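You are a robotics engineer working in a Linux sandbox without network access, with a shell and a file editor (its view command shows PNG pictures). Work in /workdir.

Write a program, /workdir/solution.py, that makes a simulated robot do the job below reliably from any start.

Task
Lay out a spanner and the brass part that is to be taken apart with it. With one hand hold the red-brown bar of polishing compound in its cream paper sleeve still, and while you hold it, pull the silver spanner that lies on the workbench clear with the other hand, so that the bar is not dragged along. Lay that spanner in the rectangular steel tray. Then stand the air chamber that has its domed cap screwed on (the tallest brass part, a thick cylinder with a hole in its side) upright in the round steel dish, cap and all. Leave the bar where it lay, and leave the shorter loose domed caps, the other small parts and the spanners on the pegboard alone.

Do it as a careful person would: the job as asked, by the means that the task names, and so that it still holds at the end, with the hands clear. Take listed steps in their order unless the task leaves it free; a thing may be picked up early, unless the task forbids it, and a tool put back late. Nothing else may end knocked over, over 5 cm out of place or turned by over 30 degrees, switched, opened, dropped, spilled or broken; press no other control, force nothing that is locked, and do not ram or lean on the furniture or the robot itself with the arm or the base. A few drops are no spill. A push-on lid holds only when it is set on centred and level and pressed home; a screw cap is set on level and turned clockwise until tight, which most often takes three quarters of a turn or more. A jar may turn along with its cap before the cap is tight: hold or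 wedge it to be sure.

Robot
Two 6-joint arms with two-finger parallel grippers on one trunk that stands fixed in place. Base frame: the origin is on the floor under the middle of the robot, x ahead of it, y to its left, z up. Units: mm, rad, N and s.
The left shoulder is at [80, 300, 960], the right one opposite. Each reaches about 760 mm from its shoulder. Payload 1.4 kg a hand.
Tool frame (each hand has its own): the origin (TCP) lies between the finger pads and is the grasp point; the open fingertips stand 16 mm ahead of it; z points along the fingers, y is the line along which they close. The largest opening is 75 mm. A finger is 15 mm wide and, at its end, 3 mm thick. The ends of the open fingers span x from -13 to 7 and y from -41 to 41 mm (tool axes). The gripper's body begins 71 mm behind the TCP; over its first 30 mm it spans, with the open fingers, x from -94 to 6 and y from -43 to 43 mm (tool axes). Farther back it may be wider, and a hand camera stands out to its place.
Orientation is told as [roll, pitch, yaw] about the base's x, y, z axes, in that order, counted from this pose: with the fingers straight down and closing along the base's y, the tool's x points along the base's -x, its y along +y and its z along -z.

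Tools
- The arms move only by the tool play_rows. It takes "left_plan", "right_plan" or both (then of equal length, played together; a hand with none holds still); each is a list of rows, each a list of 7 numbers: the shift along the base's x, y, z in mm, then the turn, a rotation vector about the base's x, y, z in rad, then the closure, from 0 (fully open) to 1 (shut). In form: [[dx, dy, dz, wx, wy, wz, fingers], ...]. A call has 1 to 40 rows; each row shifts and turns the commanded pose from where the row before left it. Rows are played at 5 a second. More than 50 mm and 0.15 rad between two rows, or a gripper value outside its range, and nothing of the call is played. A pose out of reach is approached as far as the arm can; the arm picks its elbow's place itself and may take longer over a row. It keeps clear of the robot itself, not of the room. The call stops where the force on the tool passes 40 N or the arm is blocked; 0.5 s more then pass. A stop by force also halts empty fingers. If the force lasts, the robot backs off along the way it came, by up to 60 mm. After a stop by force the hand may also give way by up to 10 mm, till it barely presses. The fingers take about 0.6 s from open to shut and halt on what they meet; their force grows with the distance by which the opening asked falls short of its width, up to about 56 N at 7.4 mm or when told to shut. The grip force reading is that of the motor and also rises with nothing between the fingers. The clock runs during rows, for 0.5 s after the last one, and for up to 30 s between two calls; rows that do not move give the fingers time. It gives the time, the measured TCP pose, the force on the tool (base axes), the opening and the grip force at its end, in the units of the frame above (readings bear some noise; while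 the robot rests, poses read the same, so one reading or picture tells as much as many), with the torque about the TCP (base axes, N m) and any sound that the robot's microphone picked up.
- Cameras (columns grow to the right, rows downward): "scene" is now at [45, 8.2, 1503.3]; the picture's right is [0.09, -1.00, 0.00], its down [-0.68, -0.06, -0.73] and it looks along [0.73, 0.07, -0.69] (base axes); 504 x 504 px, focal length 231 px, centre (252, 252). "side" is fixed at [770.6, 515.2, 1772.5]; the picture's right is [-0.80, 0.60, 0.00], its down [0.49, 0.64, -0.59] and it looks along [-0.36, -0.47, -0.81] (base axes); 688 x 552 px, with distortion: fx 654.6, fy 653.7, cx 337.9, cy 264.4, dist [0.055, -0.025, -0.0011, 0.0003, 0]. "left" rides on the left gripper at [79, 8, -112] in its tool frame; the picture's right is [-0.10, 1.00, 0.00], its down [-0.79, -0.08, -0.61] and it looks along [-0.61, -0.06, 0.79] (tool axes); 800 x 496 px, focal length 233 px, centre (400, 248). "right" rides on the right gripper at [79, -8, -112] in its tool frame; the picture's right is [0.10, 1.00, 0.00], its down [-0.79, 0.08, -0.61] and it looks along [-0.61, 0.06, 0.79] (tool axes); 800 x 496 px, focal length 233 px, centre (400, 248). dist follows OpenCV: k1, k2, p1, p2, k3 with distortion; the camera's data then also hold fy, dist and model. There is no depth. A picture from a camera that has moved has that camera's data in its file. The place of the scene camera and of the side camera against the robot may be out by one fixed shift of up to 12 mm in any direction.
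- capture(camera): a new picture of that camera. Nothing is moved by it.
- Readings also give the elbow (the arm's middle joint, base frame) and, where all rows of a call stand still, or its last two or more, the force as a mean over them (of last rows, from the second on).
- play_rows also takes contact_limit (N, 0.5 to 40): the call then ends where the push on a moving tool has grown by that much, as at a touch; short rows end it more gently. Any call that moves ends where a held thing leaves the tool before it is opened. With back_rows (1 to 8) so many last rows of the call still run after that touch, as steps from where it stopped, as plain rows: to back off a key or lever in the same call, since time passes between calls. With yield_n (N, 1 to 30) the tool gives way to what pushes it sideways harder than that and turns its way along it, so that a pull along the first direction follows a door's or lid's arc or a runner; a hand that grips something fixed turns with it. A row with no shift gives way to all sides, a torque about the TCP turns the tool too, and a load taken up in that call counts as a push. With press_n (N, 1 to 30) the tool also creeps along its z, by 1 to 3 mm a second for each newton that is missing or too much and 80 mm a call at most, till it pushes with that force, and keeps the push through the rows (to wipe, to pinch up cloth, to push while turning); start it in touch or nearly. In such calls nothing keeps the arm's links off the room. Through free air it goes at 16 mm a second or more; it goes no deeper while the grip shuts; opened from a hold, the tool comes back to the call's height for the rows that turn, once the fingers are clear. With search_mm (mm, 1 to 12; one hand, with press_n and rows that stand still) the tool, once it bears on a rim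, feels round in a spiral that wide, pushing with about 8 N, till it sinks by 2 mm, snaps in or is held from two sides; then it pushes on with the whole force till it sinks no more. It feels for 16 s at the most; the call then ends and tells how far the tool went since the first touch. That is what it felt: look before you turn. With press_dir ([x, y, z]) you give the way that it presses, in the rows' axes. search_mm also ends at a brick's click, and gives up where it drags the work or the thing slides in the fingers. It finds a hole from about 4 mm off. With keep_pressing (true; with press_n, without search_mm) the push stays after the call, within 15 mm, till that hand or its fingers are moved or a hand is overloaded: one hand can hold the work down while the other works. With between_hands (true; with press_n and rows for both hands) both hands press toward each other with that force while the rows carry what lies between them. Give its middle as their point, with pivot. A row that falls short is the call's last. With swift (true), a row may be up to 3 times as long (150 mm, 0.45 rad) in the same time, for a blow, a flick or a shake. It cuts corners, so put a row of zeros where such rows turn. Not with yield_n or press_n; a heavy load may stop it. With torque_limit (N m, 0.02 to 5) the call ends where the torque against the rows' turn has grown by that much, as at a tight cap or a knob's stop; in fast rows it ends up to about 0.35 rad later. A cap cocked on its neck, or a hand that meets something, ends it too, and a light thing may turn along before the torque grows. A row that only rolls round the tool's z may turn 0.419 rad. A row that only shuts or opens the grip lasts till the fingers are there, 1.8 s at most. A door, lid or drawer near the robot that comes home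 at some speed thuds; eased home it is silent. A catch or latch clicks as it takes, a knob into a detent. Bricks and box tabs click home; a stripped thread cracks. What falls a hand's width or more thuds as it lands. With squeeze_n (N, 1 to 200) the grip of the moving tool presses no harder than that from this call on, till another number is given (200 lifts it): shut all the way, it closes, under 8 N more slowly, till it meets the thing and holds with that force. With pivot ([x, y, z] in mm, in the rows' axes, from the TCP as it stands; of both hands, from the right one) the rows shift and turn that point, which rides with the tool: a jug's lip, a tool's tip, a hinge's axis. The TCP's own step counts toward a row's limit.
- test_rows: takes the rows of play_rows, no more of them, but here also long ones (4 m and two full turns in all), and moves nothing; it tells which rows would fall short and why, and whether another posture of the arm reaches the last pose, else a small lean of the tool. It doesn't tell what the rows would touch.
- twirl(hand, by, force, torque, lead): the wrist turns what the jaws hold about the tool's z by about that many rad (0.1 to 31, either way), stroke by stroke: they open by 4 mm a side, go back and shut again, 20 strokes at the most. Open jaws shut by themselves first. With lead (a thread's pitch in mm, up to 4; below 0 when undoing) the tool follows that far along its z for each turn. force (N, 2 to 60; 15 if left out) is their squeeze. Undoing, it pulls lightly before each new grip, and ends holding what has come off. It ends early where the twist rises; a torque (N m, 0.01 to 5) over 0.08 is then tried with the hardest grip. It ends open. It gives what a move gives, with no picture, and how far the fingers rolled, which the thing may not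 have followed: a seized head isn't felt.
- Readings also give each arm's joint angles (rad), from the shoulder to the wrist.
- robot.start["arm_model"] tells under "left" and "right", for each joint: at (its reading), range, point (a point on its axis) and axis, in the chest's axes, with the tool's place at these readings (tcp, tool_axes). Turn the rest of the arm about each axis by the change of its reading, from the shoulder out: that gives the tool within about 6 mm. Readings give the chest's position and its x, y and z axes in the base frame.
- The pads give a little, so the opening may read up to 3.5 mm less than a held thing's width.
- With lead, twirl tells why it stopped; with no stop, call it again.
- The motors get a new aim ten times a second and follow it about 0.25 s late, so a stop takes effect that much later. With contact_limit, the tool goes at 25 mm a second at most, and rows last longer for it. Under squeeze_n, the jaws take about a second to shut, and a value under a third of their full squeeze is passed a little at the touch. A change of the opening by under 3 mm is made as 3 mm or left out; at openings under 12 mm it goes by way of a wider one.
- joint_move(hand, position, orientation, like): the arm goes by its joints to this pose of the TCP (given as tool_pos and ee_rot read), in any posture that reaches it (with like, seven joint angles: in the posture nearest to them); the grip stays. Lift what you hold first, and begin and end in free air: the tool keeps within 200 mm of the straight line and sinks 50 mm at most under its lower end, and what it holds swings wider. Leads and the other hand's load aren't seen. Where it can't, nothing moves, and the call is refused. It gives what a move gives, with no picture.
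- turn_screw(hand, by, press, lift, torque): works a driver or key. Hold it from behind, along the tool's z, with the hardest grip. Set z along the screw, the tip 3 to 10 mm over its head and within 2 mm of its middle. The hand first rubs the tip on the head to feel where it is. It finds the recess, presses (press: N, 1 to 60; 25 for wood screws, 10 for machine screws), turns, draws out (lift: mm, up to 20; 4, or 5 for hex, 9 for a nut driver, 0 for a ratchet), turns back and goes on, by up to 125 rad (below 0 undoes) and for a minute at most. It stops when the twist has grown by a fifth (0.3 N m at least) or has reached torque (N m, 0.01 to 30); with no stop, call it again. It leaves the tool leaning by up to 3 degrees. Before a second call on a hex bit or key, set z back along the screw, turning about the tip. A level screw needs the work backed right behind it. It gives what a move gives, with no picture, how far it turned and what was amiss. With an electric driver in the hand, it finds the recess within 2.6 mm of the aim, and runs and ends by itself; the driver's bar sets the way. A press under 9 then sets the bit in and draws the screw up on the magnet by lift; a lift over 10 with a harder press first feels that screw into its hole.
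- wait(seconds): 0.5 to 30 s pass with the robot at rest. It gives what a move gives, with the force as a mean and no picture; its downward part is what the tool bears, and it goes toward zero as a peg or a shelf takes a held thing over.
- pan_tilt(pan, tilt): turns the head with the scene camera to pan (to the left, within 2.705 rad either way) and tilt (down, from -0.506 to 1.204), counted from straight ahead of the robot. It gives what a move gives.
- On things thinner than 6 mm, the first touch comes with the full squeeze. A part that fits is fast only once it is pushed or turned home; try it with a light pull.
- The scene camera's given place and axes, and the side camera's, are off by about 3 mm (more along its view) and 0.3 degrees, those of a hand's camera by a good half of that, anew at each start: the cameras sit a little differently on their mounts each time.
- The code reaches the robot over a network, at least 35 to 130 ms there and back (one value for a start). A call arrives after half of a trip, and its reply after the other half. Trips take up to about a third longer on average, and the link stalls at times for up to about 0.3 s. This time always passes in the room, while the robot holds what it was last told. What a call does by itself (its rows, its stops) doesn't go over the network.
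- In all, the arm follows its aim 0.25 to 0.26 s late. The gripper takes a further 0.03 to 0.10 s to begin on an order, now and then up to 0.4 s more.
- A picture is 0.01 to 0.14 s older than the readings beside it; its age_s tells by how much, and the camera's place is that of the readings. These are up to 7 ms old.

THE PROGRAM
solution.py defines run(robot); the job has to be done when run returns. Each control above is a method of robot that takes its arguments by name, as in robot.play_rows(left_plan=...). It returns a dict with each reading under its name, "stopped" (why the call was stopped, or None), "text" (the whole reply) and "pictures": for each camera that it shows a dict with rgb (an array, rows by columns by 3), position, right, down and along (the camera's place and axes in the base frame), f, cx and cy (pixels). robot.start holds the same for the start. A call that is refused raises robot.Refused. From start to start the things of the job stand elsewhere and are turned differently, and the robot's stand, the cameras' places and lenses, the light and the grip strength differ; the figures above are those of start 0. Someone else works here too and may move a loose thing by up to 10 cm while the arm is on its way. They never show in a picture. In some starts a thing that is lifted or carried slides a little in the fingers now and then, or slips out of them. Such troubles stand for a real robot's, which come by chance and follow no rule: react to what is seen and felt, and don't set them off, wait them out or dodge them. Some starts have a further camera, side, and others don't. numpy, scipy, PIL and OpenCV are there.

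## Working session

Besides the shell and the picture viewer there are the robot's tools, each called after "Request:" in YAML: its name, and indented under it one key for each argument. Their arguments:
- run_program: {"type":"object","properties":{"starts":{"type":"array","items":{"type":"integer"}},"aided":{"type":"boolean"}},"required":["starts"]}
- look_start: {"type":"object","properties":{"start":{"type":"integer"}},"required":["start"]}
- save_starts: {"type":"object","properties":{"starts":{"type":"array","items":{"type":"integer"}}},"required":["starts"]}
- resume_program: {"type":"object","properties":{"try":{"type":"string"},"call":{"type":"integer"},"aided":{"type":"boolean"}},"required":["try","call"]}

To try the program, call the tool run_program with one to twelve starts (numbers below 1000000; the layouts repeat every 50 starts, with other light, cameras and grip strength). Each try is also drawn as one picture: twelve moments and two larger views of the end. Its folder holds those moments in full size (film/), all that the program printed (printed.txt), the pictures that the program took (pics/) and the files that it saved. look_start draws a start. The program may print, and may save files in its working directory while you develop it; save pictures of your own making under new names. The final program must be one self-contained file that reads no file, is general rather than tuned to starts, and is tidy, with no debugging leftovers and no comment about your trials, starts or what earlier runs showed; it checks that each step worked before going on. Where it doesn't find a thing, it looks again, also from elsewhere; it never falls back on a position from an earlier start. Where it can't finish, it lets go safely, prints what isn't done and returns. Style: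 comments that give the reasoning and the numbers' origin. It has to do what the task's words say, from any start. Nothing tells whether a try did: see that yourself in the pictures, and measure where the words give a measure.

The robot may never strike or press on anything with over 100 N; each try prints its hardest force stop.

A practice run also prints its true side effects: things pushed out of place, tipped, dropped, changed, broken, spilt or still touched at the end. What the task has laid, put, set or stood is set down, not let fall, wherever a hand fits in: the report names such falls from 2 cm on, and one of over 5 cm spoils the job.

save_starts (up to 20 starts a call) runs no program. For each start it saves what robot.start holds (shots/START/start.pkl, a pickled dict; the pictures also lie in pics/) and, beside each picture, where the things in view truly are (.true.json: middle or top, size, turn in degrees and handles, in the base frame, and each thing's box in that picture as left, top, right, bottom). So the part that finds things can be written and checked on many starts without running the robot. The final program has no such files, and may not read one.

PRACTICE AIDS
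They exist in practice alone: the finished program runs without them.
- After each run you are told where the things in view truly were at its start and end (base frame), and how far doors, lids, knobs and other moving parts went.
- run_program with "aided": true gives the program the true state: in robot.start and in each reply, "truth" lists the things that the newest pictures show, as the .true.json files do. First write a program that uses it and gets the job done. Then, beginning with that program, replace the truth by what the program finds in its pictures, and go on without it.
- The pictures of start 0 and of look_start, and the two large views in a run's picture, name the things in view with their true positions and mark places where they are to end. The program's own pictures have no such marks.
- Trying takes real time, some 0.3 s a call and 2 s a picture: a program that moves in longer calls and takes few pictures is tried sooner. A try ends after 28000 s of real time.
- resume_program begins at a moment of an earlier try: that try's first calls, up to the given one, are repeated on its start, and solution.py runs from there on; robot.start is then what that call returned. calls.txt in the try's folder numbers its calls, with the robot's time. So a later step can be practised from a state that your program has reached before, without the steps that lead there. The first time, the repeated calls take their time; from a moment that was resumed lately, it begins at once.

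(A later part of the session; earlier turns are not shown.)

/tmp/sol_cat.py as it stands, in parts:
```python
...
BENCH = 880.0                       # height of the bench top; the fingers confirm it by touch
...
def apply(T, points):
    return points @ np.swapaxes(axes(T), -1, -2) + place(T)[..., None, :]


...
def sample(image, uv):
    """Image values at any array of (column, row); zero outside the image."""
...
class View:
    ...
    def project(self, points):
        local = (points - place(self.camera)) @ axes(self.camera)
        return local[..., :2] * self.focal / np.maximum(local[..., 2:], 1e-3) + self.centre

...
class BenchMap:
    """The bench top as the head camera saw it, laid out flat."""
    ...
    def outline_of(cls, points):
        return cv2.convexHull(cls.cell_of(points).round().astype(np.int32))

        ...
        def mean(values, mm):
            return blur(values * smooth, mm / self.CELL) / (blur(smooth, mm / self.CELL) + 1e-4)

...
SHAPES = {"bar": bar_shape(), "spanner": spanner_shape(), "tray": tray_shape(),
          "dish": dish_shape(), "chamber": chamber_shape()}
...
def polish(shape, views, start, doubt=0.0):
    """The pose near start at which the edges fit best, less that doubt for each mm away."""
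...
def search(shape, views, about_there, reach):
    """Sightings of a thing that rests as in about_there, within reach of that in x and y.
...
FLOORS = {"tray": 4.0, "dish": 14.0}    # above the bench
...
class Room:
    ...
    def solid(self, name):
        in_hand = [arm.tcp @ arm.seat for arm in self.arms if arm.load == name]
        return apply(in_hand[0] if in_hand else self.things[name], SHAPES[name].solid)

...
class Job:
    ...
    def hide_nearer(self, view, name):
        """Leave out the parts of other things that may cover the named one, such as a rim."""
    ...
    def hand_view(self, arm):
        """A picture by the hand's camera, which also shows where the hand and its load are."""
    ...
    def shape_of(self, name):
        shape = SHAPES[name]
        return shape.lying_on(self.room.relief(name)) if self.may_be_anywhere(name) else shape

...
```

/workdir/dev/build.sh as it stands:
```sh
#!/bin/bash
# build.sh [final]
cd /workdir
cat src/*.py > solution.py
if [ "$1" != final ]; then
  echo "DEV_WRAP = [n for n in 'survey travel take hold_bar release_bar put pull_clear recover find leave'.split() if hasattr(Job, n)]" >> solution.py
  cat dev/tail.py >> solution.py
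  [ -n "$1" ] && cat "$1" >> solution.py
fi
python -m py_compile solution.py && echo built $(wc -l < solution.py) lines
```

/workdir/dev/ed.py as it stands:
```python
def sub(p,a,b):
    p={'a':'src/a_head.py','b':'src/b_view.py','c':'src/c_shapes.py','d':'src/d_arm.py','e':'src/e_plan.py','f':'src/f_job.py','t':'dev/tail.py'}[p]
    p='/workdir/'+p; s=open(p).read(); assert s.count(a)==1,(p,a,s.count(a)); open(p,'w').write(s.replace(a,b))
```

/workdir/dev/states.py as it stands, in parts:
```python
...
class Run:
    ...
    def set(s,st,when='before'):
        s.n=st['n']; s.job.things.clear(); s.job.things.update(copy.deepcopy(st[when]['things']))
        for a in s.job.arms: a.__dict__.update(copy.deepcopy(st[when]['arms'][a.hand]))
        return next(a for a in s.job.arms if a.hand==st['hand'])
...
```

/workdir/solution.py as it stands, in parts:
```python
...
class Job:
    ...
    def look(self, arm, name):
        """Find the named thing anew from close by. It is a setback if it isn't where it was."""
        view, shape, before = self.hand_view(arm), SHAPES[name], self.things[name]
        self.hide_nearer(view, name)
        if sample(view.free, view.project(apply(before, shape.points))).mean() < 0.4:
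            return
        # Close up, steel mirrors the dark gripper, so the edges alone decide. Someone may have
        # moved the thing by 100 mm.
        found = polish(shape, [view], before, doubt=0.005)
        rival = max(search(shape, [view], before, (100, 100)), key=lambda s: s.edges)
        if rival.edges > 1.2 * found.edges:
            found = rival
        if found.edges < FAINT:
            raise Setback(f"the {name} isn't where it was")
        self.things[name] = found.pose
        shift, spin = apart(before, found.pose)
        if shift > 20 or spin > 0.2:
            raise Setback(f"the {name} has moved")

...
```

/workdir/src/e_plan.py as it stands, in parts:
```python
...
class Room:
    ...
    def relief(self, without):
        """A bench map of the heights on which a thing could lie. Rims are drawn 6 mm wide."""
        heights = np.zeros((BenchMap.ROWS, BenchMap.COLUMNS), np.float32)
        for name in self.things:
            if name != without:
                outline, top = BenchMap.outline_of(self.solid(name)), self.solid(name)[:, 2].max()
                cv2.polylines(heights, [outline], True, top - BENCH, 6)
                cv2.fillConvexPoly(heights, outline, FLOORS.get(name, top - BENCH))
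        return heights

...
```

```bash
cd /workdir; cat src/f_job.py; cat dev/tail.py; cat dev/t_intray.py
```

```text
# ---------------------------------------------------------------- the job

# From the lookouts, each of these scores lies between a thing's own and that of look-alikes.
SURE = {"bar": 0.3, "spanner": 0.27, "tray": 0.3, "dish": 0.2, "chamber": 0.13}
FAINT = 0.22        # close up, a thing's edges fit by 0.35 or more, and those of others by chance
TRIES = 12
# How far a held thing commonly sits from where it was aimed at: along its length, along the
# closing line, square to both, and askew about that last direction (rad).
SEAT_PLAY = {"spanner": np.array([10, 3, 1.5, 0.05]), "chamber": np.array([10, 2, 7, 0.02])}


def lies_at(name, T, rest):
    """Whether a thing at T is down on what bears it at the pose rest, and stands as it should.
    Heights are known to about 5 mm, while a rim would keep it up by 18 at least."""
    rise = apply(T, SHAPES[name].solid) - apply(rest, SHAPES[name].solid)
    return (rise[:, 2].max() < 10 and dot(T[2, :3], rest[2, :3]) > np.cos(0.2)
            and np.hypot(*(place(T) - place(rest))[:2]) < 30)


class Job:
    def __init__(self, robot):
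        self.robot = robot
        self.arms = [Arm(robot, hand) for hand in HANDS]
        self.room = Room(self.arms)
        self.things = self.room.things
        self.bench = None
        self.holder = None          # the arm that is holding the bar
        self.pulled = False         # whether the spanner has been pulled clear
        self.touched = set()        # what the fingers have been at, and may have upset
        self.placed = set()         # what has been set down in its home, not let fall into it

    # ------------------------------------------------------------ seeing

    def capture(self, camera):
        return View(self.robot.capture(camera=camera)["pictures"][camera])

    def hide_arms(self, view, own=None):
        for arm in self.arms:
            parts = [carried(arm.tcp, part) for part in hand_parts(arm.opening)]
            parts = parts[:3] if arm is own else parts + arm.posture(arm.joints(arm.tcp))[1]
            for spheres in parts:
                view.hide(spheres)

    def hide_nearer(self, view, name):
        """Leave out the parts of other things that may cover the named one, such as a rim."""
        distances = {other: np.linalg.norm(self.room.solid(other) - place(view.camera), axis=1)
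                     for other in self.things}
        for other in set(distances) - {name}:
            nearer = distances[other] < np.percentile(distances[name], 10)
            for sphere in swollen(self.room.solid(other)[nearer], 6):
                view.hide(sphere[None])

    def head_view(self):
        view = self.capture("scene")
        self.hide_arms(view)
        self.bench.learn_ground(view)
        return view

    def hand_view(self, arm):
        """A picture by the hand's camera, which also shows where the hand and its load are."""
        view = self.capture(arm.hand)
        mount = np.linalg.inv(arm.read) @ view.camera
        view.camera = arm.tcp @ mount
        if arm.load:
            self.measure_seat(arm, view)
            view.hide(swollen(self.room.solid(arm.load), 0))
        self.hide_arms(view, arm)
        # A right match correlates by 0.45 to 0.9. Without one, the last correction stands.
        for guess in (np.zeros(6), None) if arm.spin.any() else (None,):
            fix, match = self.bench.register(view, place(arm.tcp), guess)
            if match > 0.4:
                arm.is_truly_at(moved(arm.tcp, fix[:3], fix[3:]))
            view.camera = arm.tcp @ mount
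            if match > 0.4:
                break
        self.bench.learn_ground(view)
        return view

    def measure_seat(self, arm, view):
        """Find how the load sits in the fingers, where it may have slid or swung."""
        # The fingers cover the spanner's far end, but the chamber shows well against them.
        for part in hand_parts(arm.opening)[2 * (arm.load == "chamber"):3]:
            view.hide(carried(arm.tcp, part))
        self.hide_nearer(view, arm.load)
        shape, pinch, play = SHAPES[arm.load], GRIPS[arm.load].pinch, SEAT_PLAY[arm.load]
        along = axes(arm.first_seat) @ shape.lengthwise
        directions = np.array([along, EY, np.cross(along, EY)])
        last_along = axes(arm.seat) @ shape.lengthwise
        last_swing = np.arctan2(np.cross(along, last_along)[1], dot(along, last_along))

        def seats(rows):
            turned = pose(pinch, about(EY, rows[:, 4]) @ about(directions[2], rows[:, 3]))
            return turned @ pose(rows[:, :3] @ directions - pinch) @ arm.first_seat

        def merit(rows, slack):
            # A swing toward the camera barely shows, so it is believed only on good evidence.
            # Seen end on, a shape would fit any one sharp edge, so swings end at 0.55 rad.
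            doubt = (0.02 * abs(rows[:, :4] / play).sum(1) + (abs(rows[:, 4]) > 0.55)
                     + np.minimum(abs(rows[:, 4] - last_swing) / 2, 0.1))
            return likeness(shape, [view], arm.tcp @ seats(rows), slack) - doubt

        # Glints run along both things and make false peaks, so several are climbed.
        slides = np.transpose(combinations(np.arange(-36, 37, 2), [0], [0], [0],
                                           np.linspace(-0.51, 0.51, 35)))
        peaks = []
        for deep, askew in ((0, 0), (1, 0), (-1, 0), (2, 0), (-2, 0), (0, 1.5), (0, -1.5)):
            rows = slides + np.r_[(0, 0, deep, askew) * play, 0]
            peaks.append(climb(merit, rows[merit(rows, 1.5).argmax()],
                               np.diag([1.5, 1, 1.5, 0.025, 0.025]), (1.5, 0.8, 0.3)))
        seat = seats(np.array(peaks))[merit(np.array(peaks), 0.3).argmax()]
        if likeness(shape, [view], (arm.tcp @ seat)[None], 0.3)[0] > FAINT:
            arm.seat = seat

    def may_be_anywhere(self, name):
        """What the fingers have been at may have been dropped or upset."""
        return name in self.touched and name in HOMES

    def shape_of(self, name):
        shape = SHAPES[name]
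        return shape.lying_on(self.room.relief(name)) if self.may_be_anywhere(name) else shape

    def look(self, arm, name):
        """Find the named thing anew from close by. It is a setback if it isn't where it was."""
        view, shape, before = self.hand_view(arm), self.shape_of(name), self.things[name]
        self.hide_nearer(view, name)
        if sample(view.free, view.project(apply(before, shape.points))).mean() < 0.4:
            return

        def credit(sighting):
            # Close up, steel mirrors the dark gripper, so colours count for less than edges.
            return sighting.edges + sighting.score / 2

        # Someone may have moved the thing by 100 mm.
        found = polish(shape, [view], before, doubt=0.005)
        rival = max(search(shape, [view], before, (100, 100)), key=credit)
        if credit(rival) > 1.2 * credit(found):
            found = rival
        if found.edges < FAINT:
            raise Setback(f"the {name} isn't where it was")
        self.things[name] = found.pose
        shift, spin = apart(before, found.pose)
        if shift > 20 or spin > 0.2:
            raise Setback(f"the {name} has moved")

    def spot(self, name, views, thorough):
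        """Whether the views show the named thing; its pose is then noted."""
        def credit(sighting):
            off = {other: apart(T, sighting.pose)[0] for other, T in self.things.items()}
            # The tray could pass for the dish, but their middles can't be closer than 130 mm.
            if name == "dish" and off.get("tray", np.inf) < 100:
                return 0
            # The known place has the benefit of the doubt, and only the fingers send things far.
            shift = off.get(name, 0)
            return sighting.score * (1.15 if shift < 8 and name in off else
                                     1 if shift < 130 or self.may_be_anywhere(name) else 0.6)

        shape, middle = self.shape_of(name), pose((530, 0, BENCH))
        ways_up = [middle] + [middle @ TOPPLED] * (name == "chamber" and name in self.touched)
        found = [polish(shape, views, self.things[name])] if name in self.things else []
        for first in range(len(views) if thorough else 1):
            for way_up in ways_up:
                found += search(shape, views[first:] + views[:first], way_up, (220, 600))
            # A bare pass is accepted only once every view has had its say.
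            best = max(found, key=credit)
            if credit(best) > SURE[name] * (1 if first == len(views) - 1 else 1.5):
                self.things[name] = best.pose
                return True
        return False

    def find(self, wanted, views=()):
        """Find all things anew from the lookouts, and look from further in and further out while
        one of the wanted is missing. An arm that holds something stays where it is."""
        views = list(views)
        missing = [name for name in SHAPES if name not in self.placed.difference(wanted)
                   and not any(arm.load == name for arm in self.arms)
                   and not (self.holder and name == "bar")]
        for distance in (300, 140, 480):
            lookers = [arm for arm in self.arms if arm is not self.holder]
            for arm in lookers:
                if not arm.load:
                    self.travel(arm, self.lookout(arm, distance))
            views = (views or [self.head_view()]) + [self.hand_view(arm) for arm in lookers]
            missing = [name for name in missing if not self.spot(name, views, name in wanted)]
            missing = [name for name in missing if name in wanted]
            if not missing:
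                return views
        raise NoRoom(f"the {missing[0]} is nowhere to be seen")

    def survey(self):
        """Map the bench with the arms out of the way, and find all that is on it."""
        for arm in self.arms:
            # The hands may start as low as the bench top, just before its edge.
            arm.line_to(moved(arm.tcp, (1015 - place(arm.tcp)[2]) * UP), 40)
            aside = pose((190, 570 * arm.side, 1040), leaning(65 * arm.side, 12))
            arm.follow(arm.posture(np.linspace(*arm.joints(np.array([arm.tcp, aside])), 300))[0], 40)
        self.robot.pan_tilt(pan=0, tilt=0.45)
        view = self.capture("scene")
        self.bench = BenchMap(view)
        views = self.find(SHAPES, [view])
        self.room.clutter = cKDTree(self.bench.clutter(views, map(self.room.solid, SHAPES)))
        self.room.front_edge = np.percentile(self.bench.cells[self.bench.bare][:, 0], 0.5)

    def is_home(self, name):
        return name in self.placed and lies_at(name, self.things[name], self.room.rests(name)[0])

    # ------------------------------------------------------------ moving

    @staticmethod
    def lookout(arm, distance=300):
        """High enough to be clear of everything; the camera then sees most of the bench."""
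        return pose((430, distance * arm.side, 1100), leaning(0, 28))

    def travel(self, arm, goal):
        shift, spin = apart(arm.tcp, goal)
        if shift > 20 or spin > 0.1:
            arm.follow(self.room.path(arm, goal), 22 if arm.load else 32)

    # ------------------------------------------------------------ handling

    def take(self, arm, name, grip):
        grips = GRIPS[name]

        def target():
            return self.things[name] @ grips.poses[grip]

        self.room.tried.append(target())
        arm.set_fingers(grips.opening)
        self.travel(arm, backed_off(target(), grips.stand_off))
        self.look(arm, name)
        way = way_out(target())
        arm.align(target(), way, 6)
        self.touched.add(name)
        if arm.descend(target(), way, 24) > 34:
            raise Setback(f"something is in the way to the {name}")
        self.look(arm, name)
        arm.align(target(), way, 3)
        # The low things need the fingertips right down on what they lie on, which is felt for.
        if arm.descend(target(), way, 0 if name == "chamber" else -12) > 8:
            raise Setback(f"the fingers don't get down to the {name}")
        if (grips.poses[grip] != grips.held[grip]).any():
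            # Another 7 N or so keep them there while they swivel it.
            arm.play(np.tile(np.r_[-6 * way, 0, 0, 0], (3, 1)))
        self.placed.discard(name)
        arm.set_fingers(0, grips.squeeze)
        if not grips.widths[0] < arm.opening < grips.widths[1]:
            raise Setback(f"the fingers missed the {name}")
        if name in HOMES:
            # The fingers centre the thing between them, but not in their own plane.
            miss = place(np.linalg.inv(target()) @ arm.tcp) * (1, 0, 1)
            arm.load = name
            arm.seat = arm.first_seat = moved(np.linalg.inv(grips.held[grip]), -miss)

    @staticmethod
    def let_go(arm, name):
        grips = GRIPS[name]
        arm.load = None
        arm.set_fingers(max(grips.opening, arm.opening))
        arm.withdraw(way_out(arm.tcp), grips.stand_off)

    def hold_bar(self):
        holder, grip = self.room.share_out()
        self.take(holder, "bar", grip)
        self.holder = holder

    def bar_is_held(self):
        if self.holder:
            self.holder.note(self.robot.wait(seconds=0.5))
        return self.holder and self.holder.opening > GRIPS["bar"].widths[0]

    def release_bar(self):
        if self.holder:
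            holder, self.holder = self.holder, None
            self.let_go(holder, "bar")
            self.travel(holder, self.lookout(holder))

    def pull_clear(self, arm):
        """Draw the spanner away from the bar with the fingertips just off the bench."""
        if not self.bar_is_held():
            self.let_go(arm, "spanner")
            raise Setback("the bar is no longer held")
        arm.withdraw(UP, 12)
        arm.line_to(self.room.pull_goal(arm), 12)

    def lift(self, arm):
        """Raise the load to the height at which it is carried, just over the rims."""
        arm.withdraw(UP, GRIPS[arm.load].lift - SHAPES[arm.load].underside(arm.tcp @ arm.seat))

    def fetch(self, name):
        """Take the thing up with the arm that suits best, which is returned."""
        bar_needed = name == "spanner" and not self.pulled
        if bar_needed and not self.holder:
            self.hold_bar()
        # Even once the spanner is clear, the bar is kept hold of unless that hand does far better.
        costs = {arm: self.room.bringing(arm, name, arm is self.holder) + 3 * (arm is self.holder)
                 for arm in self.arms if not (bar_needed and arm is self.holder)}
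        arm = min(costs, key=lambda a: costs[a].min())
        if np.isinf(costs[arm].min()):
            raise NoRoom(f"there is no grip that would bring the {name} to the {HOMES[name]}")
        if arm is self.holder:
            self.release_bar()
        self.take(arm, name, costs[arm].argmin())
        if bar_needed:
            self.pull_clear(arm)
        self.lift(arm)
        return arm

    def put(self, arm):
        """Set the load down in its home or, if this grip can't, where it can be taken anew."""
        name = arm.load
        grips, home, rests = GRIPS[name], HOMES[name], RESTS[name]
        self.pulled = True
        self.hand_view(arm)
        grip = np.linalg.inv(arm.seat)
        costs = self.room.strain(arm, name, self.things[home] @ rests @ grip)
        if np.isinf(costs.min()):
            home, (rests, onward) = None, self.room.waysides(name)
            costs = (self.room.strain(arm, name, rests @ grip) + onward
                     + np.linalg.norm(place(rests) - place(arm.tcp), axis=1) / 100)
        if np.isinf(costs.min(initial=np.inf)):
            raise NoRoom(f"there is no room to set the {name} down")

        def rest():
            return self.things.get(home, pose()) @ rests[costs.argmin()]

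        def target():
            return rest() @ np.linalg.inv(arm.seat)

        self.room.tried.append(target())
        self.travel(arm, moved(target(), (grips.lift + 5) * UP))
        for tolerance, until in ((4, grips.lift - 15), (1.5, -15)):
            if home:
                self.look(arm, home)
            else:
                self.hand_view(arm)
            arm.align(target(), UP, tolerance)
            left = arm.descend(target(), UP, until)
        self.hand_view(arm)
        if left < until + 2 or not lies_at(name, arm.tcp @ arm.seat, rest()):
            raise Setback(f"the {name} has not come to rest")
        # Taking the push off first keeps the opening fingers from dragging the tray.
        arm.play([np.r_[8 * UP, 0, 0, 0]])
        self.things[name] = moved(rest(), (place(arm.tcp @ arm.seat) - place(rest())) * (1, 1, 0))
        if home:
            self.placed.add(name)
        self.let_go(arm, name)
        self.look(arm, name)
        self.travel(arm, self.lookout(arm))

    # ------------------------------------------------------------ the course of the job

    def recover(self, name, setback):
        """Get the hands clear of the bench, and take stock anew."""
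        for arm in self.arms:
            if arm.load and arm.opening > EMPTY:
                self.lift(arm)
            elif arm is not self.holder:
                arm.load = None
                if place(arm.tcp)[2] < BENCH + 110:
                    self.let_go(arm, name)
        no_room, crowded = isinstance(setback, NoRoom), isinstance(setback, Crowded)
        self.room.berth = max(self.room.berth + 8 * crowded - 4 * no_room, 15)
        if no_room or (crowded and self.pulled) or not self.bar_is_held():
            self.release_bar()
        self.find([name, HOMES[name]] + ["bar"] * (not self.pulled))

    def bring_home(self, name):
        setback = None
        for _ in range(TRIES):
            try:
                if setback:
                    self.recover(name, setback)
                    setback = None
                if not self.is_home(name):
                    self.put(next((a for a in self.arms if a.load), None) or self.fetch(name))
                if self.is_home(name):
                    self.release_bar()
                    return
            except Setback as trouble:
                print(f"Trying again: {trouble}.")
                setback = trouble
        raise GiveUp(setback or f"the {name} doesn't stay as it is put")

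    def leave(self):
        """Let go of whatever is still held, once something bears it, and get the hands clear."""
        regardless = suppress(Setback, self.robot.Refused)
        for arm in self.arms:
            with regardless:
                if arm.load:
                    arm.descend(moved(arm.tcp, -300 * UP), UP, 0)
            with regardless:
                if arm.load or place(arm.tcp)[2] < BENCH + 110:
                    self.let_go(arm, arm.load or "bar")
            with regardless:
                self.travel(arm, self.lookout(arm))


def run(robot):
    job = Job(robot)
    try:
        job.survey()
        job.bring_home("spanner")
        with suppress(Setback):
            job.find([])
        job.bring_home("chamber")
        print("Done: the spanner lies in the tray and the chamber stands in the dish.")
    except (Setback, GiveUp, robot.Refused) as reason:
        job.leave()
        undone = [f"the {name} is not in the {home}"
                  for name, home in HOMES.items() if not job.is_home(name)]
        print(f"Not done, as {reason}: {' and '.join(undone)}.")


# ======================= dev only =======================
import pickle as _pk, time as _tm, traceback as _tb, sys as _sys
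np.set_printoptions(precision=1, suppress=True, linewidth=200)
_LOG = open('log.txt', 'w', buffering=1); _CALLS = []; _N = [0]; _T0 = _tm.time()
def dbg(*a): _LOG.write(' '.join(map(str, a))+'\n')
_NAMES = {'bar':'bar of polishing compound','spanner':'13 mm spanner','tray':'steel parts tray','dish':'steel parts dish','chamber':'air chamber'}
class _Rec:
    def __init__(s, r): s.r = r; s.start = r.start; s.Refused = r.Refused; _CALLS.append(('start', {}, r.start)); s.truth = {}
    def __getattr__(s, n):
        f = getattr(s.r, n)
        def g(**k):
            r = f(**k); _CALLS.append((n, k, r))
            for t in r.get('truth') or []: s.truth[t['name']] = t
            if n == 'play_rows':
                h = 'left' if 'left_plan' in k else 'right'; rows = np.array(k[h+'_plan'])
                ex = {a: b for a, b in r.items() if 'hand' in a}
                dbg('   #%d %s n%d d%s %s-> %s F%s op%.1f g%.0f %s %s' % (len(_CALLS)-1, h[0], len(rows), rows[:, :3].sum(0), {a: b for a, b in k.items() if 'plan' not in a} or '', np.array(r[h+'_tool_pos']), np.array(r[h+'_force']), r[h+'_opening'], r[h+'_grasp_force'], r['stopped'] or '', ex or ''))
            return r
        return g
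def _wrap(cls, name, after=None):
    f = getattr(cls, name)
    def g(self, *a, **k):
        d = ' '.join(getattr(x, 'hand', None) or (str(place(x)) if isinstance(x, np.ndarray) and x.shape == (4, 4) else str(x)[:20]) for x in a)
        if not after: dbg('%4.0fs' % (_tm.time()-_T0), name, d)
        r = f(self, *a, **k)
        if after: after(self, a, r)
        return r
    setattr(cls, name, g)
_VIEWS = []; _M = [0]
def _true(name):
    t = _JOB[0].truth.get(_NAMES.get(name))
    return 'true %s y%.0f t%.0f' % (np.array(t['centre']), t['yaw'], t['tilt']) if t else ''
def _show(name, T):
    a = T[:3, 0] if SHAPES[name].period else T[:3, 2]
    return '%s %s y%.0f t%.0f' % (name, place(T), np.degrees(np.arctan2(a[1], a[0])), np.degrees(np.arccos(np.clip(T[2, 2], -1, 1))))
def _after_reg(b, a, r): _M[0] = r[1]
_wrap(BenchMap, 'register', _after_reg)
def _after_view(job, a, v):
    arm = a[0]; v.n = len(_CALLS)-1; v.held = (arm.load, arm.tcp @ arm.seat) if arm.load else None; v.tcp = arm.tcp; _VIEWS.append(v); v.found = []
    while len(_VIEWS) > 2: _draw(_VIEWS.pop(0))
    s = ''
    if arm.load:
        d = step_to(arm.first_seat, arm.seat)
        s = ' load %s sc %.2f slip %s %.0f %s' % (_show(*v.held), _SS[0], d[:3], np.degrees(d[4]), _true(arm.load))
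    dbg('  view #%d %s m%.2f %s %s' % (v.n, arm.hand[0], _M[0], arm.shift, np.degrees(arm.spin)) + s)
_wrap(Job, 'hand_view', _after_view)
_SS = [0]; _ms = Job.measure_seat
def _ms2(job, arm, view):
    _ms(job, arm, view); _SS[0] = likeness(SHAPES[arm.load], [view], (arm.tcp @ arm.seat)[None], .3)[0]
Job.measure_seat = _ms2
_look = Job.look
def _look2(job, arm, name):
    try: _look(job, arm, name)
    finally:
        v = _VIEWS[-1]; T = job.things[name]; v.found.append((SHAPES[name], T)); S = SHAPES[name]
        dbg('  look %s edge %.2f col %.2f free %.2f' % (_show(name, T), likeness(S, [v], T[None], .25)[0], colour_fit(S, [v], T[None])[0], sample(v.free, v.project(apply(T, S.points))).mean()), _true(name))
Job.look = _look2
_spot = Job.spot
def _spot2(job, name, views, thorough):
    r = _spot(job, name, views, thorough); S = SHAPES[name]
    if name in job.things:
        T = job.things[name]; e = likeness(S, views, T[None], .25)[0]
        dbg('  %s %s edge %.2f score %.2f' % ('found' if r else 'MISSING', _show(name, T), e, e*colour_fit(S, views, T[None])[0]), _true(name))
        for v in views:
            if hasattr(v, 'found') and r: v.found.append((S, T))
    else: dbg('  MISSING', name)
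    return r
Job.spot = _spot2
_wrap(Arm, 'descend', lambda j, a, r: dbg('  descended to %+.1f (until %d), off line %.1f' % (r, a[2], apart(j.tcp, moved(a[0], r*a[1]))[0])))
_take = Job.take
def _take2(job, arm, name, i):
    G = GRIPS[name].poses[i]; e = Rotation.from_matrix(axes(G)@DOWN).as_euler('ZXY', degrees=True)
    dbg('  grip u%.0f z%.0f yaw%.0f tilt%.0f pitch%.0f' % ((G@[-3, 0, 12, 1])[0], G[2, 3], e[0], e[1], -e[2]))
    _take(job, arm, name, i); dbg('  gripped %.1f' % arm.opening)
Job.take = _take2
for _n in DEV_WRAP: _wrap(Job, _n)
_GAP = {}; _J = [None, None]; _init = Job.__init__
def _init2(job, robot): _init(job, robot); _J[0] = job
Job.__init__ = _init2
_take3 = Job.take
def _take4(job, arm, name, i): arm.target = name; _take3(job, arm, name, i)
Job.take = _take4
def _after_play(arm, a, r):
    job = _J[0]; S = arm.spheres(arm.joints(arm.tcp), arm.opening)
    g = {n: gap_to_points(S, cKDTree(job.room.solid(n))) for n in job.things if n != getattr(arm, 'target', None)}
    g['clutter'] = gap_to_points(S, job.room.clutter) + 8; g['arm'] = job.room.gap_to_arm(S, job.room.other(arm)) + job.room.berth - 25
    for k, x in g.items():
        if x < _GAP.get(k, (99,))[0]: _GAP[k] = (float(x), len(_CALLS)-1)
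_wrap(Arm, 'play', _after_play)
import builtins as _bi
_print = _bi.print
def print(*a): _print(*a); dbg('!!', *a)
_JOB = [None]; _run = run
def _draw(v):
    im = np.clip(np.exp(v.log)-8, 0, 255).astype(np.uint8)
    im[cv2.morphologyEx(np.uint8(v.free), cv2.MORPH_GRADIENT, disc(1)) > 0] = (0, 0, 255)
    for shape, T in v.found + ([(SHAPES[v.held[0]], v.held[1])] if v.held else []):
        P, _, f = shape.contour(T[None], place(v.camera), 1)
        for u in v.project(P[0][f[0]])+.5:
            if 0 <= u[0] < im.shape[1] and 0 <= u[1] < im.shape[0]: im[int(u[1]), int(u[0])] = (255, 0, 255)
    cv2.putText(im, '#%d' % v.n, (5, 25), 0, .8, (255, 255, 0), 2)
    cv2.imwrite('v%03d.png' % v.n, np.ascontiguousarray(im[..., ::-1]))
    _DONE.append(dict(n=v.n, camera=v.camera, free=np.uint8(v.free), tcp=v.tcp, held=v.held, found=[T for _, T in v.found]))
_DONE = []
def run(robot):
    _JOB[0] = _Rec(robot)
    try: _run(_JOB[0])
    except Exception:
        dbg(_tb.format_exc()[-700:]); _print(_tb.format_exc()[-200:])
    for v in _VIEWS: _draw(v)
    _pk.dump(_CALLS, open('calls.pkl', 'wb'))
    _pk.dump(_DONE, open('views.pkl', 'wb'))
    import resource
    dbg('done %.0fs %dMB' % (_tm.time()-_T0, resource.getrusage(0).ru_maxrss/1000), 'gaps', {k: (round(g), n) for k, (g, n) in _GAP.items() if g < 10})
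from states import *
for R in runs(*sys.argv[1:]):
    for i,st in enumerate(R.S):
        if st['name']!='spanner': continue
        arm=R.set(st); job=R.job; t=R.true('spanner')
        if t['centre'][2]<885.5: continue
        job.touched.add('spanner'); s=''
        try: job.look(arm,'spanner')
        except Setback as e: s=str(e)
        print(R.tag,st['n'],'true z',t['centre'][2],'t',t['tilt'],'old',R.err('spanner',R.S[i+1]['before']['things']['spanner']),'new',R.err('spanner',job.things['spanner']),s,flush=True)
```

```bash
cd /workdir/dev; export OMP_NUM_THREADS=1 OPENBLAS_NUM_THREADS=1; cat ed.py; cat states.py; python - <<'E'
from ed import sub
sub('f', '''        view, shape, before = self.hand_view(arm), self.shape_of(name), self.things[name]
        self.hide_nearer(view, name)
        if sample(view.free, view.project(apply(before, shape.points))).mean() < 0.4:''',
'''        view, shape, before = self.hand_view(arm), SHAPES[name], self.things[name]
        self.hide_nearer(view, name)
        if sample(view.free, view.project(apply(before, shape.points))).mean() < 0.4:''')
sub('f', '''rival = max(search(shape, [view], before, (100, 100)), key=credit)''', '''rival = max(search(self.shape_of(name), [view], before, (100, 100)), key=credit)''')
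sub('f', '''found = [polish(shape, views, self.things[name])] if name in self.things else []''', '''found = [polish(SHAPES[name], views, self.things[name])] if name in self.things else []''')
sub('e', '''        """A bench map of the heights on which a thing could lie. Rims are drawn 6 mm wide."""
        heights = np.zeros((BenchMap.ROWS, BenchMap.COLUMNS), np.float32)
        for name in self.things:
            if name != without:
                outline, top = BenchMap.outline_of(self.solid(name)), self.solid(name)[:, 2].max()
                cv2.polylines(heights, [outline], True, top - BENCH, 6)
                cv2.fillConvexPoly(heights, outline, FLOORS.get(name, top - BENCH))
        return heights''', '''        """A bench map of the heights on which a thing could lie. Rims are drawn from 4 to 10 mm
        outside their places, which may be known that much amiss."""
        heights = np.zeros((BenchMap.ROWS, BenchMap.COLUMNS), np.float32)
        for name in set(self.things) - {without}:
            outline, top = BenchMap.outline_of(self.solid(name)), self.solid(name)[:, 2].max()
            cv2.polylines(heights, [outline], True, top - BENCH, 10)
            inside = FLOORS.get(name, top - BENCH)
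            cv2.polylines(cv2.fillConvexPoly(heights, outline, inside), [outline], True, inside, 4)
        return heights''')
E
./build.sh; time python t_intray.py 012 013 014 016
```

```text
def sub(p,a,b):
    p={'a':'src/a_head.py','b':'src/b_view.py','c':'src/c_shapes.py','d':'src/d_arm.py','e':'src/e_plan.py','f':'src/f_job.py','t':'dev/tail.py'}[p]
    p='/workdir/'+p; s=open(p).read(); assert s.count(a)==1,(p,a,s.count(a)); open(p,'w').write(s.replace(a,b))
from data import *
import sol,copy
def runs(*pats):
    for p in pats:
        for d in sorted(glob.glob('/workdir/runs/'+p+'*')):
            if glob.glob(d+'/states.pkl'): yield Run(d)
class Run:
    def __init__(s,d):
        s.d=d; s.tag=d.split('/')[-1]; s.C=pickle.load(open(d+'/calls.pkl','rb')); s.S=pickle.load(open(d+'/states.pkl','rb'))
        class R:
            start=s.C[0][2]
            def capture(_,camera): return s.C[s.n][2]
        s.job=Job(R()); s.n=next(i for i,c in enumerate(s.C) if c[0]=='capture'); s.scene=s.job.capture('scene'); s.job.bench=BenchMap(s.scene)
        T0={}
        for c in s.C[:s.S[2]['n']]:
            for t in c[2].get('truth') or []: T0.setdefault(t['name'],t)
        th=s.S[2]['before']['things']; s.marks=[(np.array(T0[N[n]]['centre'][:2]),place(th[n])[:2]-T0[N[n]]['centre'][:2]) for n in th if N[n] in T0]
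    def offset(s,p):
        w=np.array([1/(np.linalg.norm(a-p[:2])**2+60**2) for a,_ in s.marks]); return np.r_[w@np.array([b for _,b in s.marks])/w.sum(),0]
    def set(s,st,when='before'):
        s.n=st['n']; s.job.things.clear(); s.job.things.update(copy.deepcopy(st[when]['things']))
        for a in s.job.arms: a.__dict__.update(copy.deepcopy(st[when]['arms'][a.hand]))
        return next(a for a in s.job.arms if a.hand==st['hand'])
    def true(s,name):
        for i in range(s.n,-1,-1):
            for t in s.C[i][2].get('truth') or []:
                if t['name']==N[name]: return t
    def err(s,name,T):
        t=s.true(name); c=np.array(t['centre']); loc={'chamber':21,'spanner':4,'bar':13,'tray':11,'dish':21}[name]
        e=(T@[0,0,loc,1])[:3]-c-s.offset(c)
        per=np.degrees(SHAPES[name].period); dy=(np.degrees(np.arctan2(T[1,0],T[0,0]))-t['yaw']+per/2)%per-per/2 if per else 0
        return np.r_[e,dy,np.degrees(np.arccos(min(1,T[2,2])))-t['tilt']]
built 1682 lines
012_start12 102 true z 888.0 t 1 old [ 1.72 -0.94 -0.35  0.   -1.  ] new [ 1.02 -1.3   0.    0.   -1.  ] 
013_start0 61 true z 888.0 t 1 old [ 0.62  2.58 -0.18  0.22 -1.  ] new [ 0.09  3.8   0.    0.06 -1.  ] 
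013_start10 85 true z 888.0 t 1 old [ 3.96 -1.92 -1.05  0.23 -0.67] new [ 2.56 -1.75  0.    0.07 -1.  ] 
013_start13 86 true z 888.0 t 1 old [ 1.4  -0.62  0.54  0.28  0.17] new [-0.34 -0.28  0.    0.62 -1.  ] 
013_start17 100 true z 888.0 t 1 old [ 1.49  0.36 -2.08 -0.81  1.17] new [ 2.04  0.01  0.   -1.15 -1.  ] 
013_start23 88 true z 888.0 t 1 old [ 4.35 -5.02 -3.14 -0.48 -0.33] new [ 1.54 -1.52  0.   -0.48 -1.  ] 
014_start51 90 true z 888.0 t 1 old [ 1.04 -1.2  -3.66 -0.72  0.67] new [-0.88 -4.16  0.   -0.89 -1.  ] 
014_start54 109 true z 888.0 t 1 old [-2.87  1.55  1.55 -2.19  1.67] new [-3.04 -1.74  0.   -0.36 -1.  ] 
014_start55 80 true z 888.0 t 1 old [ 3.13 -3.66 -4.54 -0.22  0.17] new [ 0.34 -2.62  0.    0.11 -1.  ] 
014_start57 59 true z 888.0 t 1 old [ 1.51 -1.08  0.53 -0.11 -0.67] new [ 2.38 -0.21  0.   -0.28 -1.  ] 
014_start61 79 true z 888.0 t 1 old [-1.   -1.96  2.79 -0.65  0.  ] new [ 2.69 -1.08  0.   -0.65 -1.  ] 
016_start52 61 true z 888.0 t 1 old [ 1.22 -1.76 -0.69 -0.76  0.5 ] new [ 1.76 -0.37  0.   -0.26 -1.  ] 
016_start59 91 true z 888.0 t 1 old [ 85.24 -83.84   8.3   15.87  12.53] new [ 3.02 -2.1   0.   -0.51 -1.  ] 
016_start59 99 true z 888.0 t 1 old [-7.95  4.26 20.61 -1.09  7.02] new [ 1.88 -2.38 -0.19 -0.26 -0.92] the spanner has moved
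016_start59 103 true z 888.0 t 1 old [-7.06  1.98 17.12 -0.09  5.68] new [-8.48  2.69 20.61 -0.42  7.02] 
016_start59 114 true z 888.0 t 1 old [-6.35  2.98 18.34 -0.92  6.35] new [ 1.81 -2.51 -0.19 -0.26 -0.92] the spanner has moved
016_start59 119 true z 888.0 t 1 old [-5.97  1.75 12.94 -0.09  3.85] new [-7.39  2.64 18.34  0.25  6.35] 
016_start59 135 true z 888.0 t 1 old [-5.79  2.44 12.59 -1.26  3.68] new [-11.73   6.11  15.92  -1.43   2.34] 
016_start59 140 true z 888.0 t 1 old [-5.62  2.27 11.71 -0.76  4.01] new [-8.42  3.84 12.59 -0.76  3.68] 
016_start59 154 true z 888.0 t 1 old [-2.11  0.51  8.57 -1.26  2.68] new [-2.44  0.68  8.93 -1.09  1.34] 
016_start59 158 true z 888.0 t 1 old [ 1.04 -1.76  5.07 -0.59  3.01] new [-2.46  0.16  8.57 -0.42  2.68] 
016_start59 186 true z 888.0 t 1 old [-1.63 -3.07  3.49  1.09  0.67] new [-1.45 -4.49  0.    1.09 -1.  ] 
real	0m43.009s
user	0m36.292s
sys	0m2.186s
```

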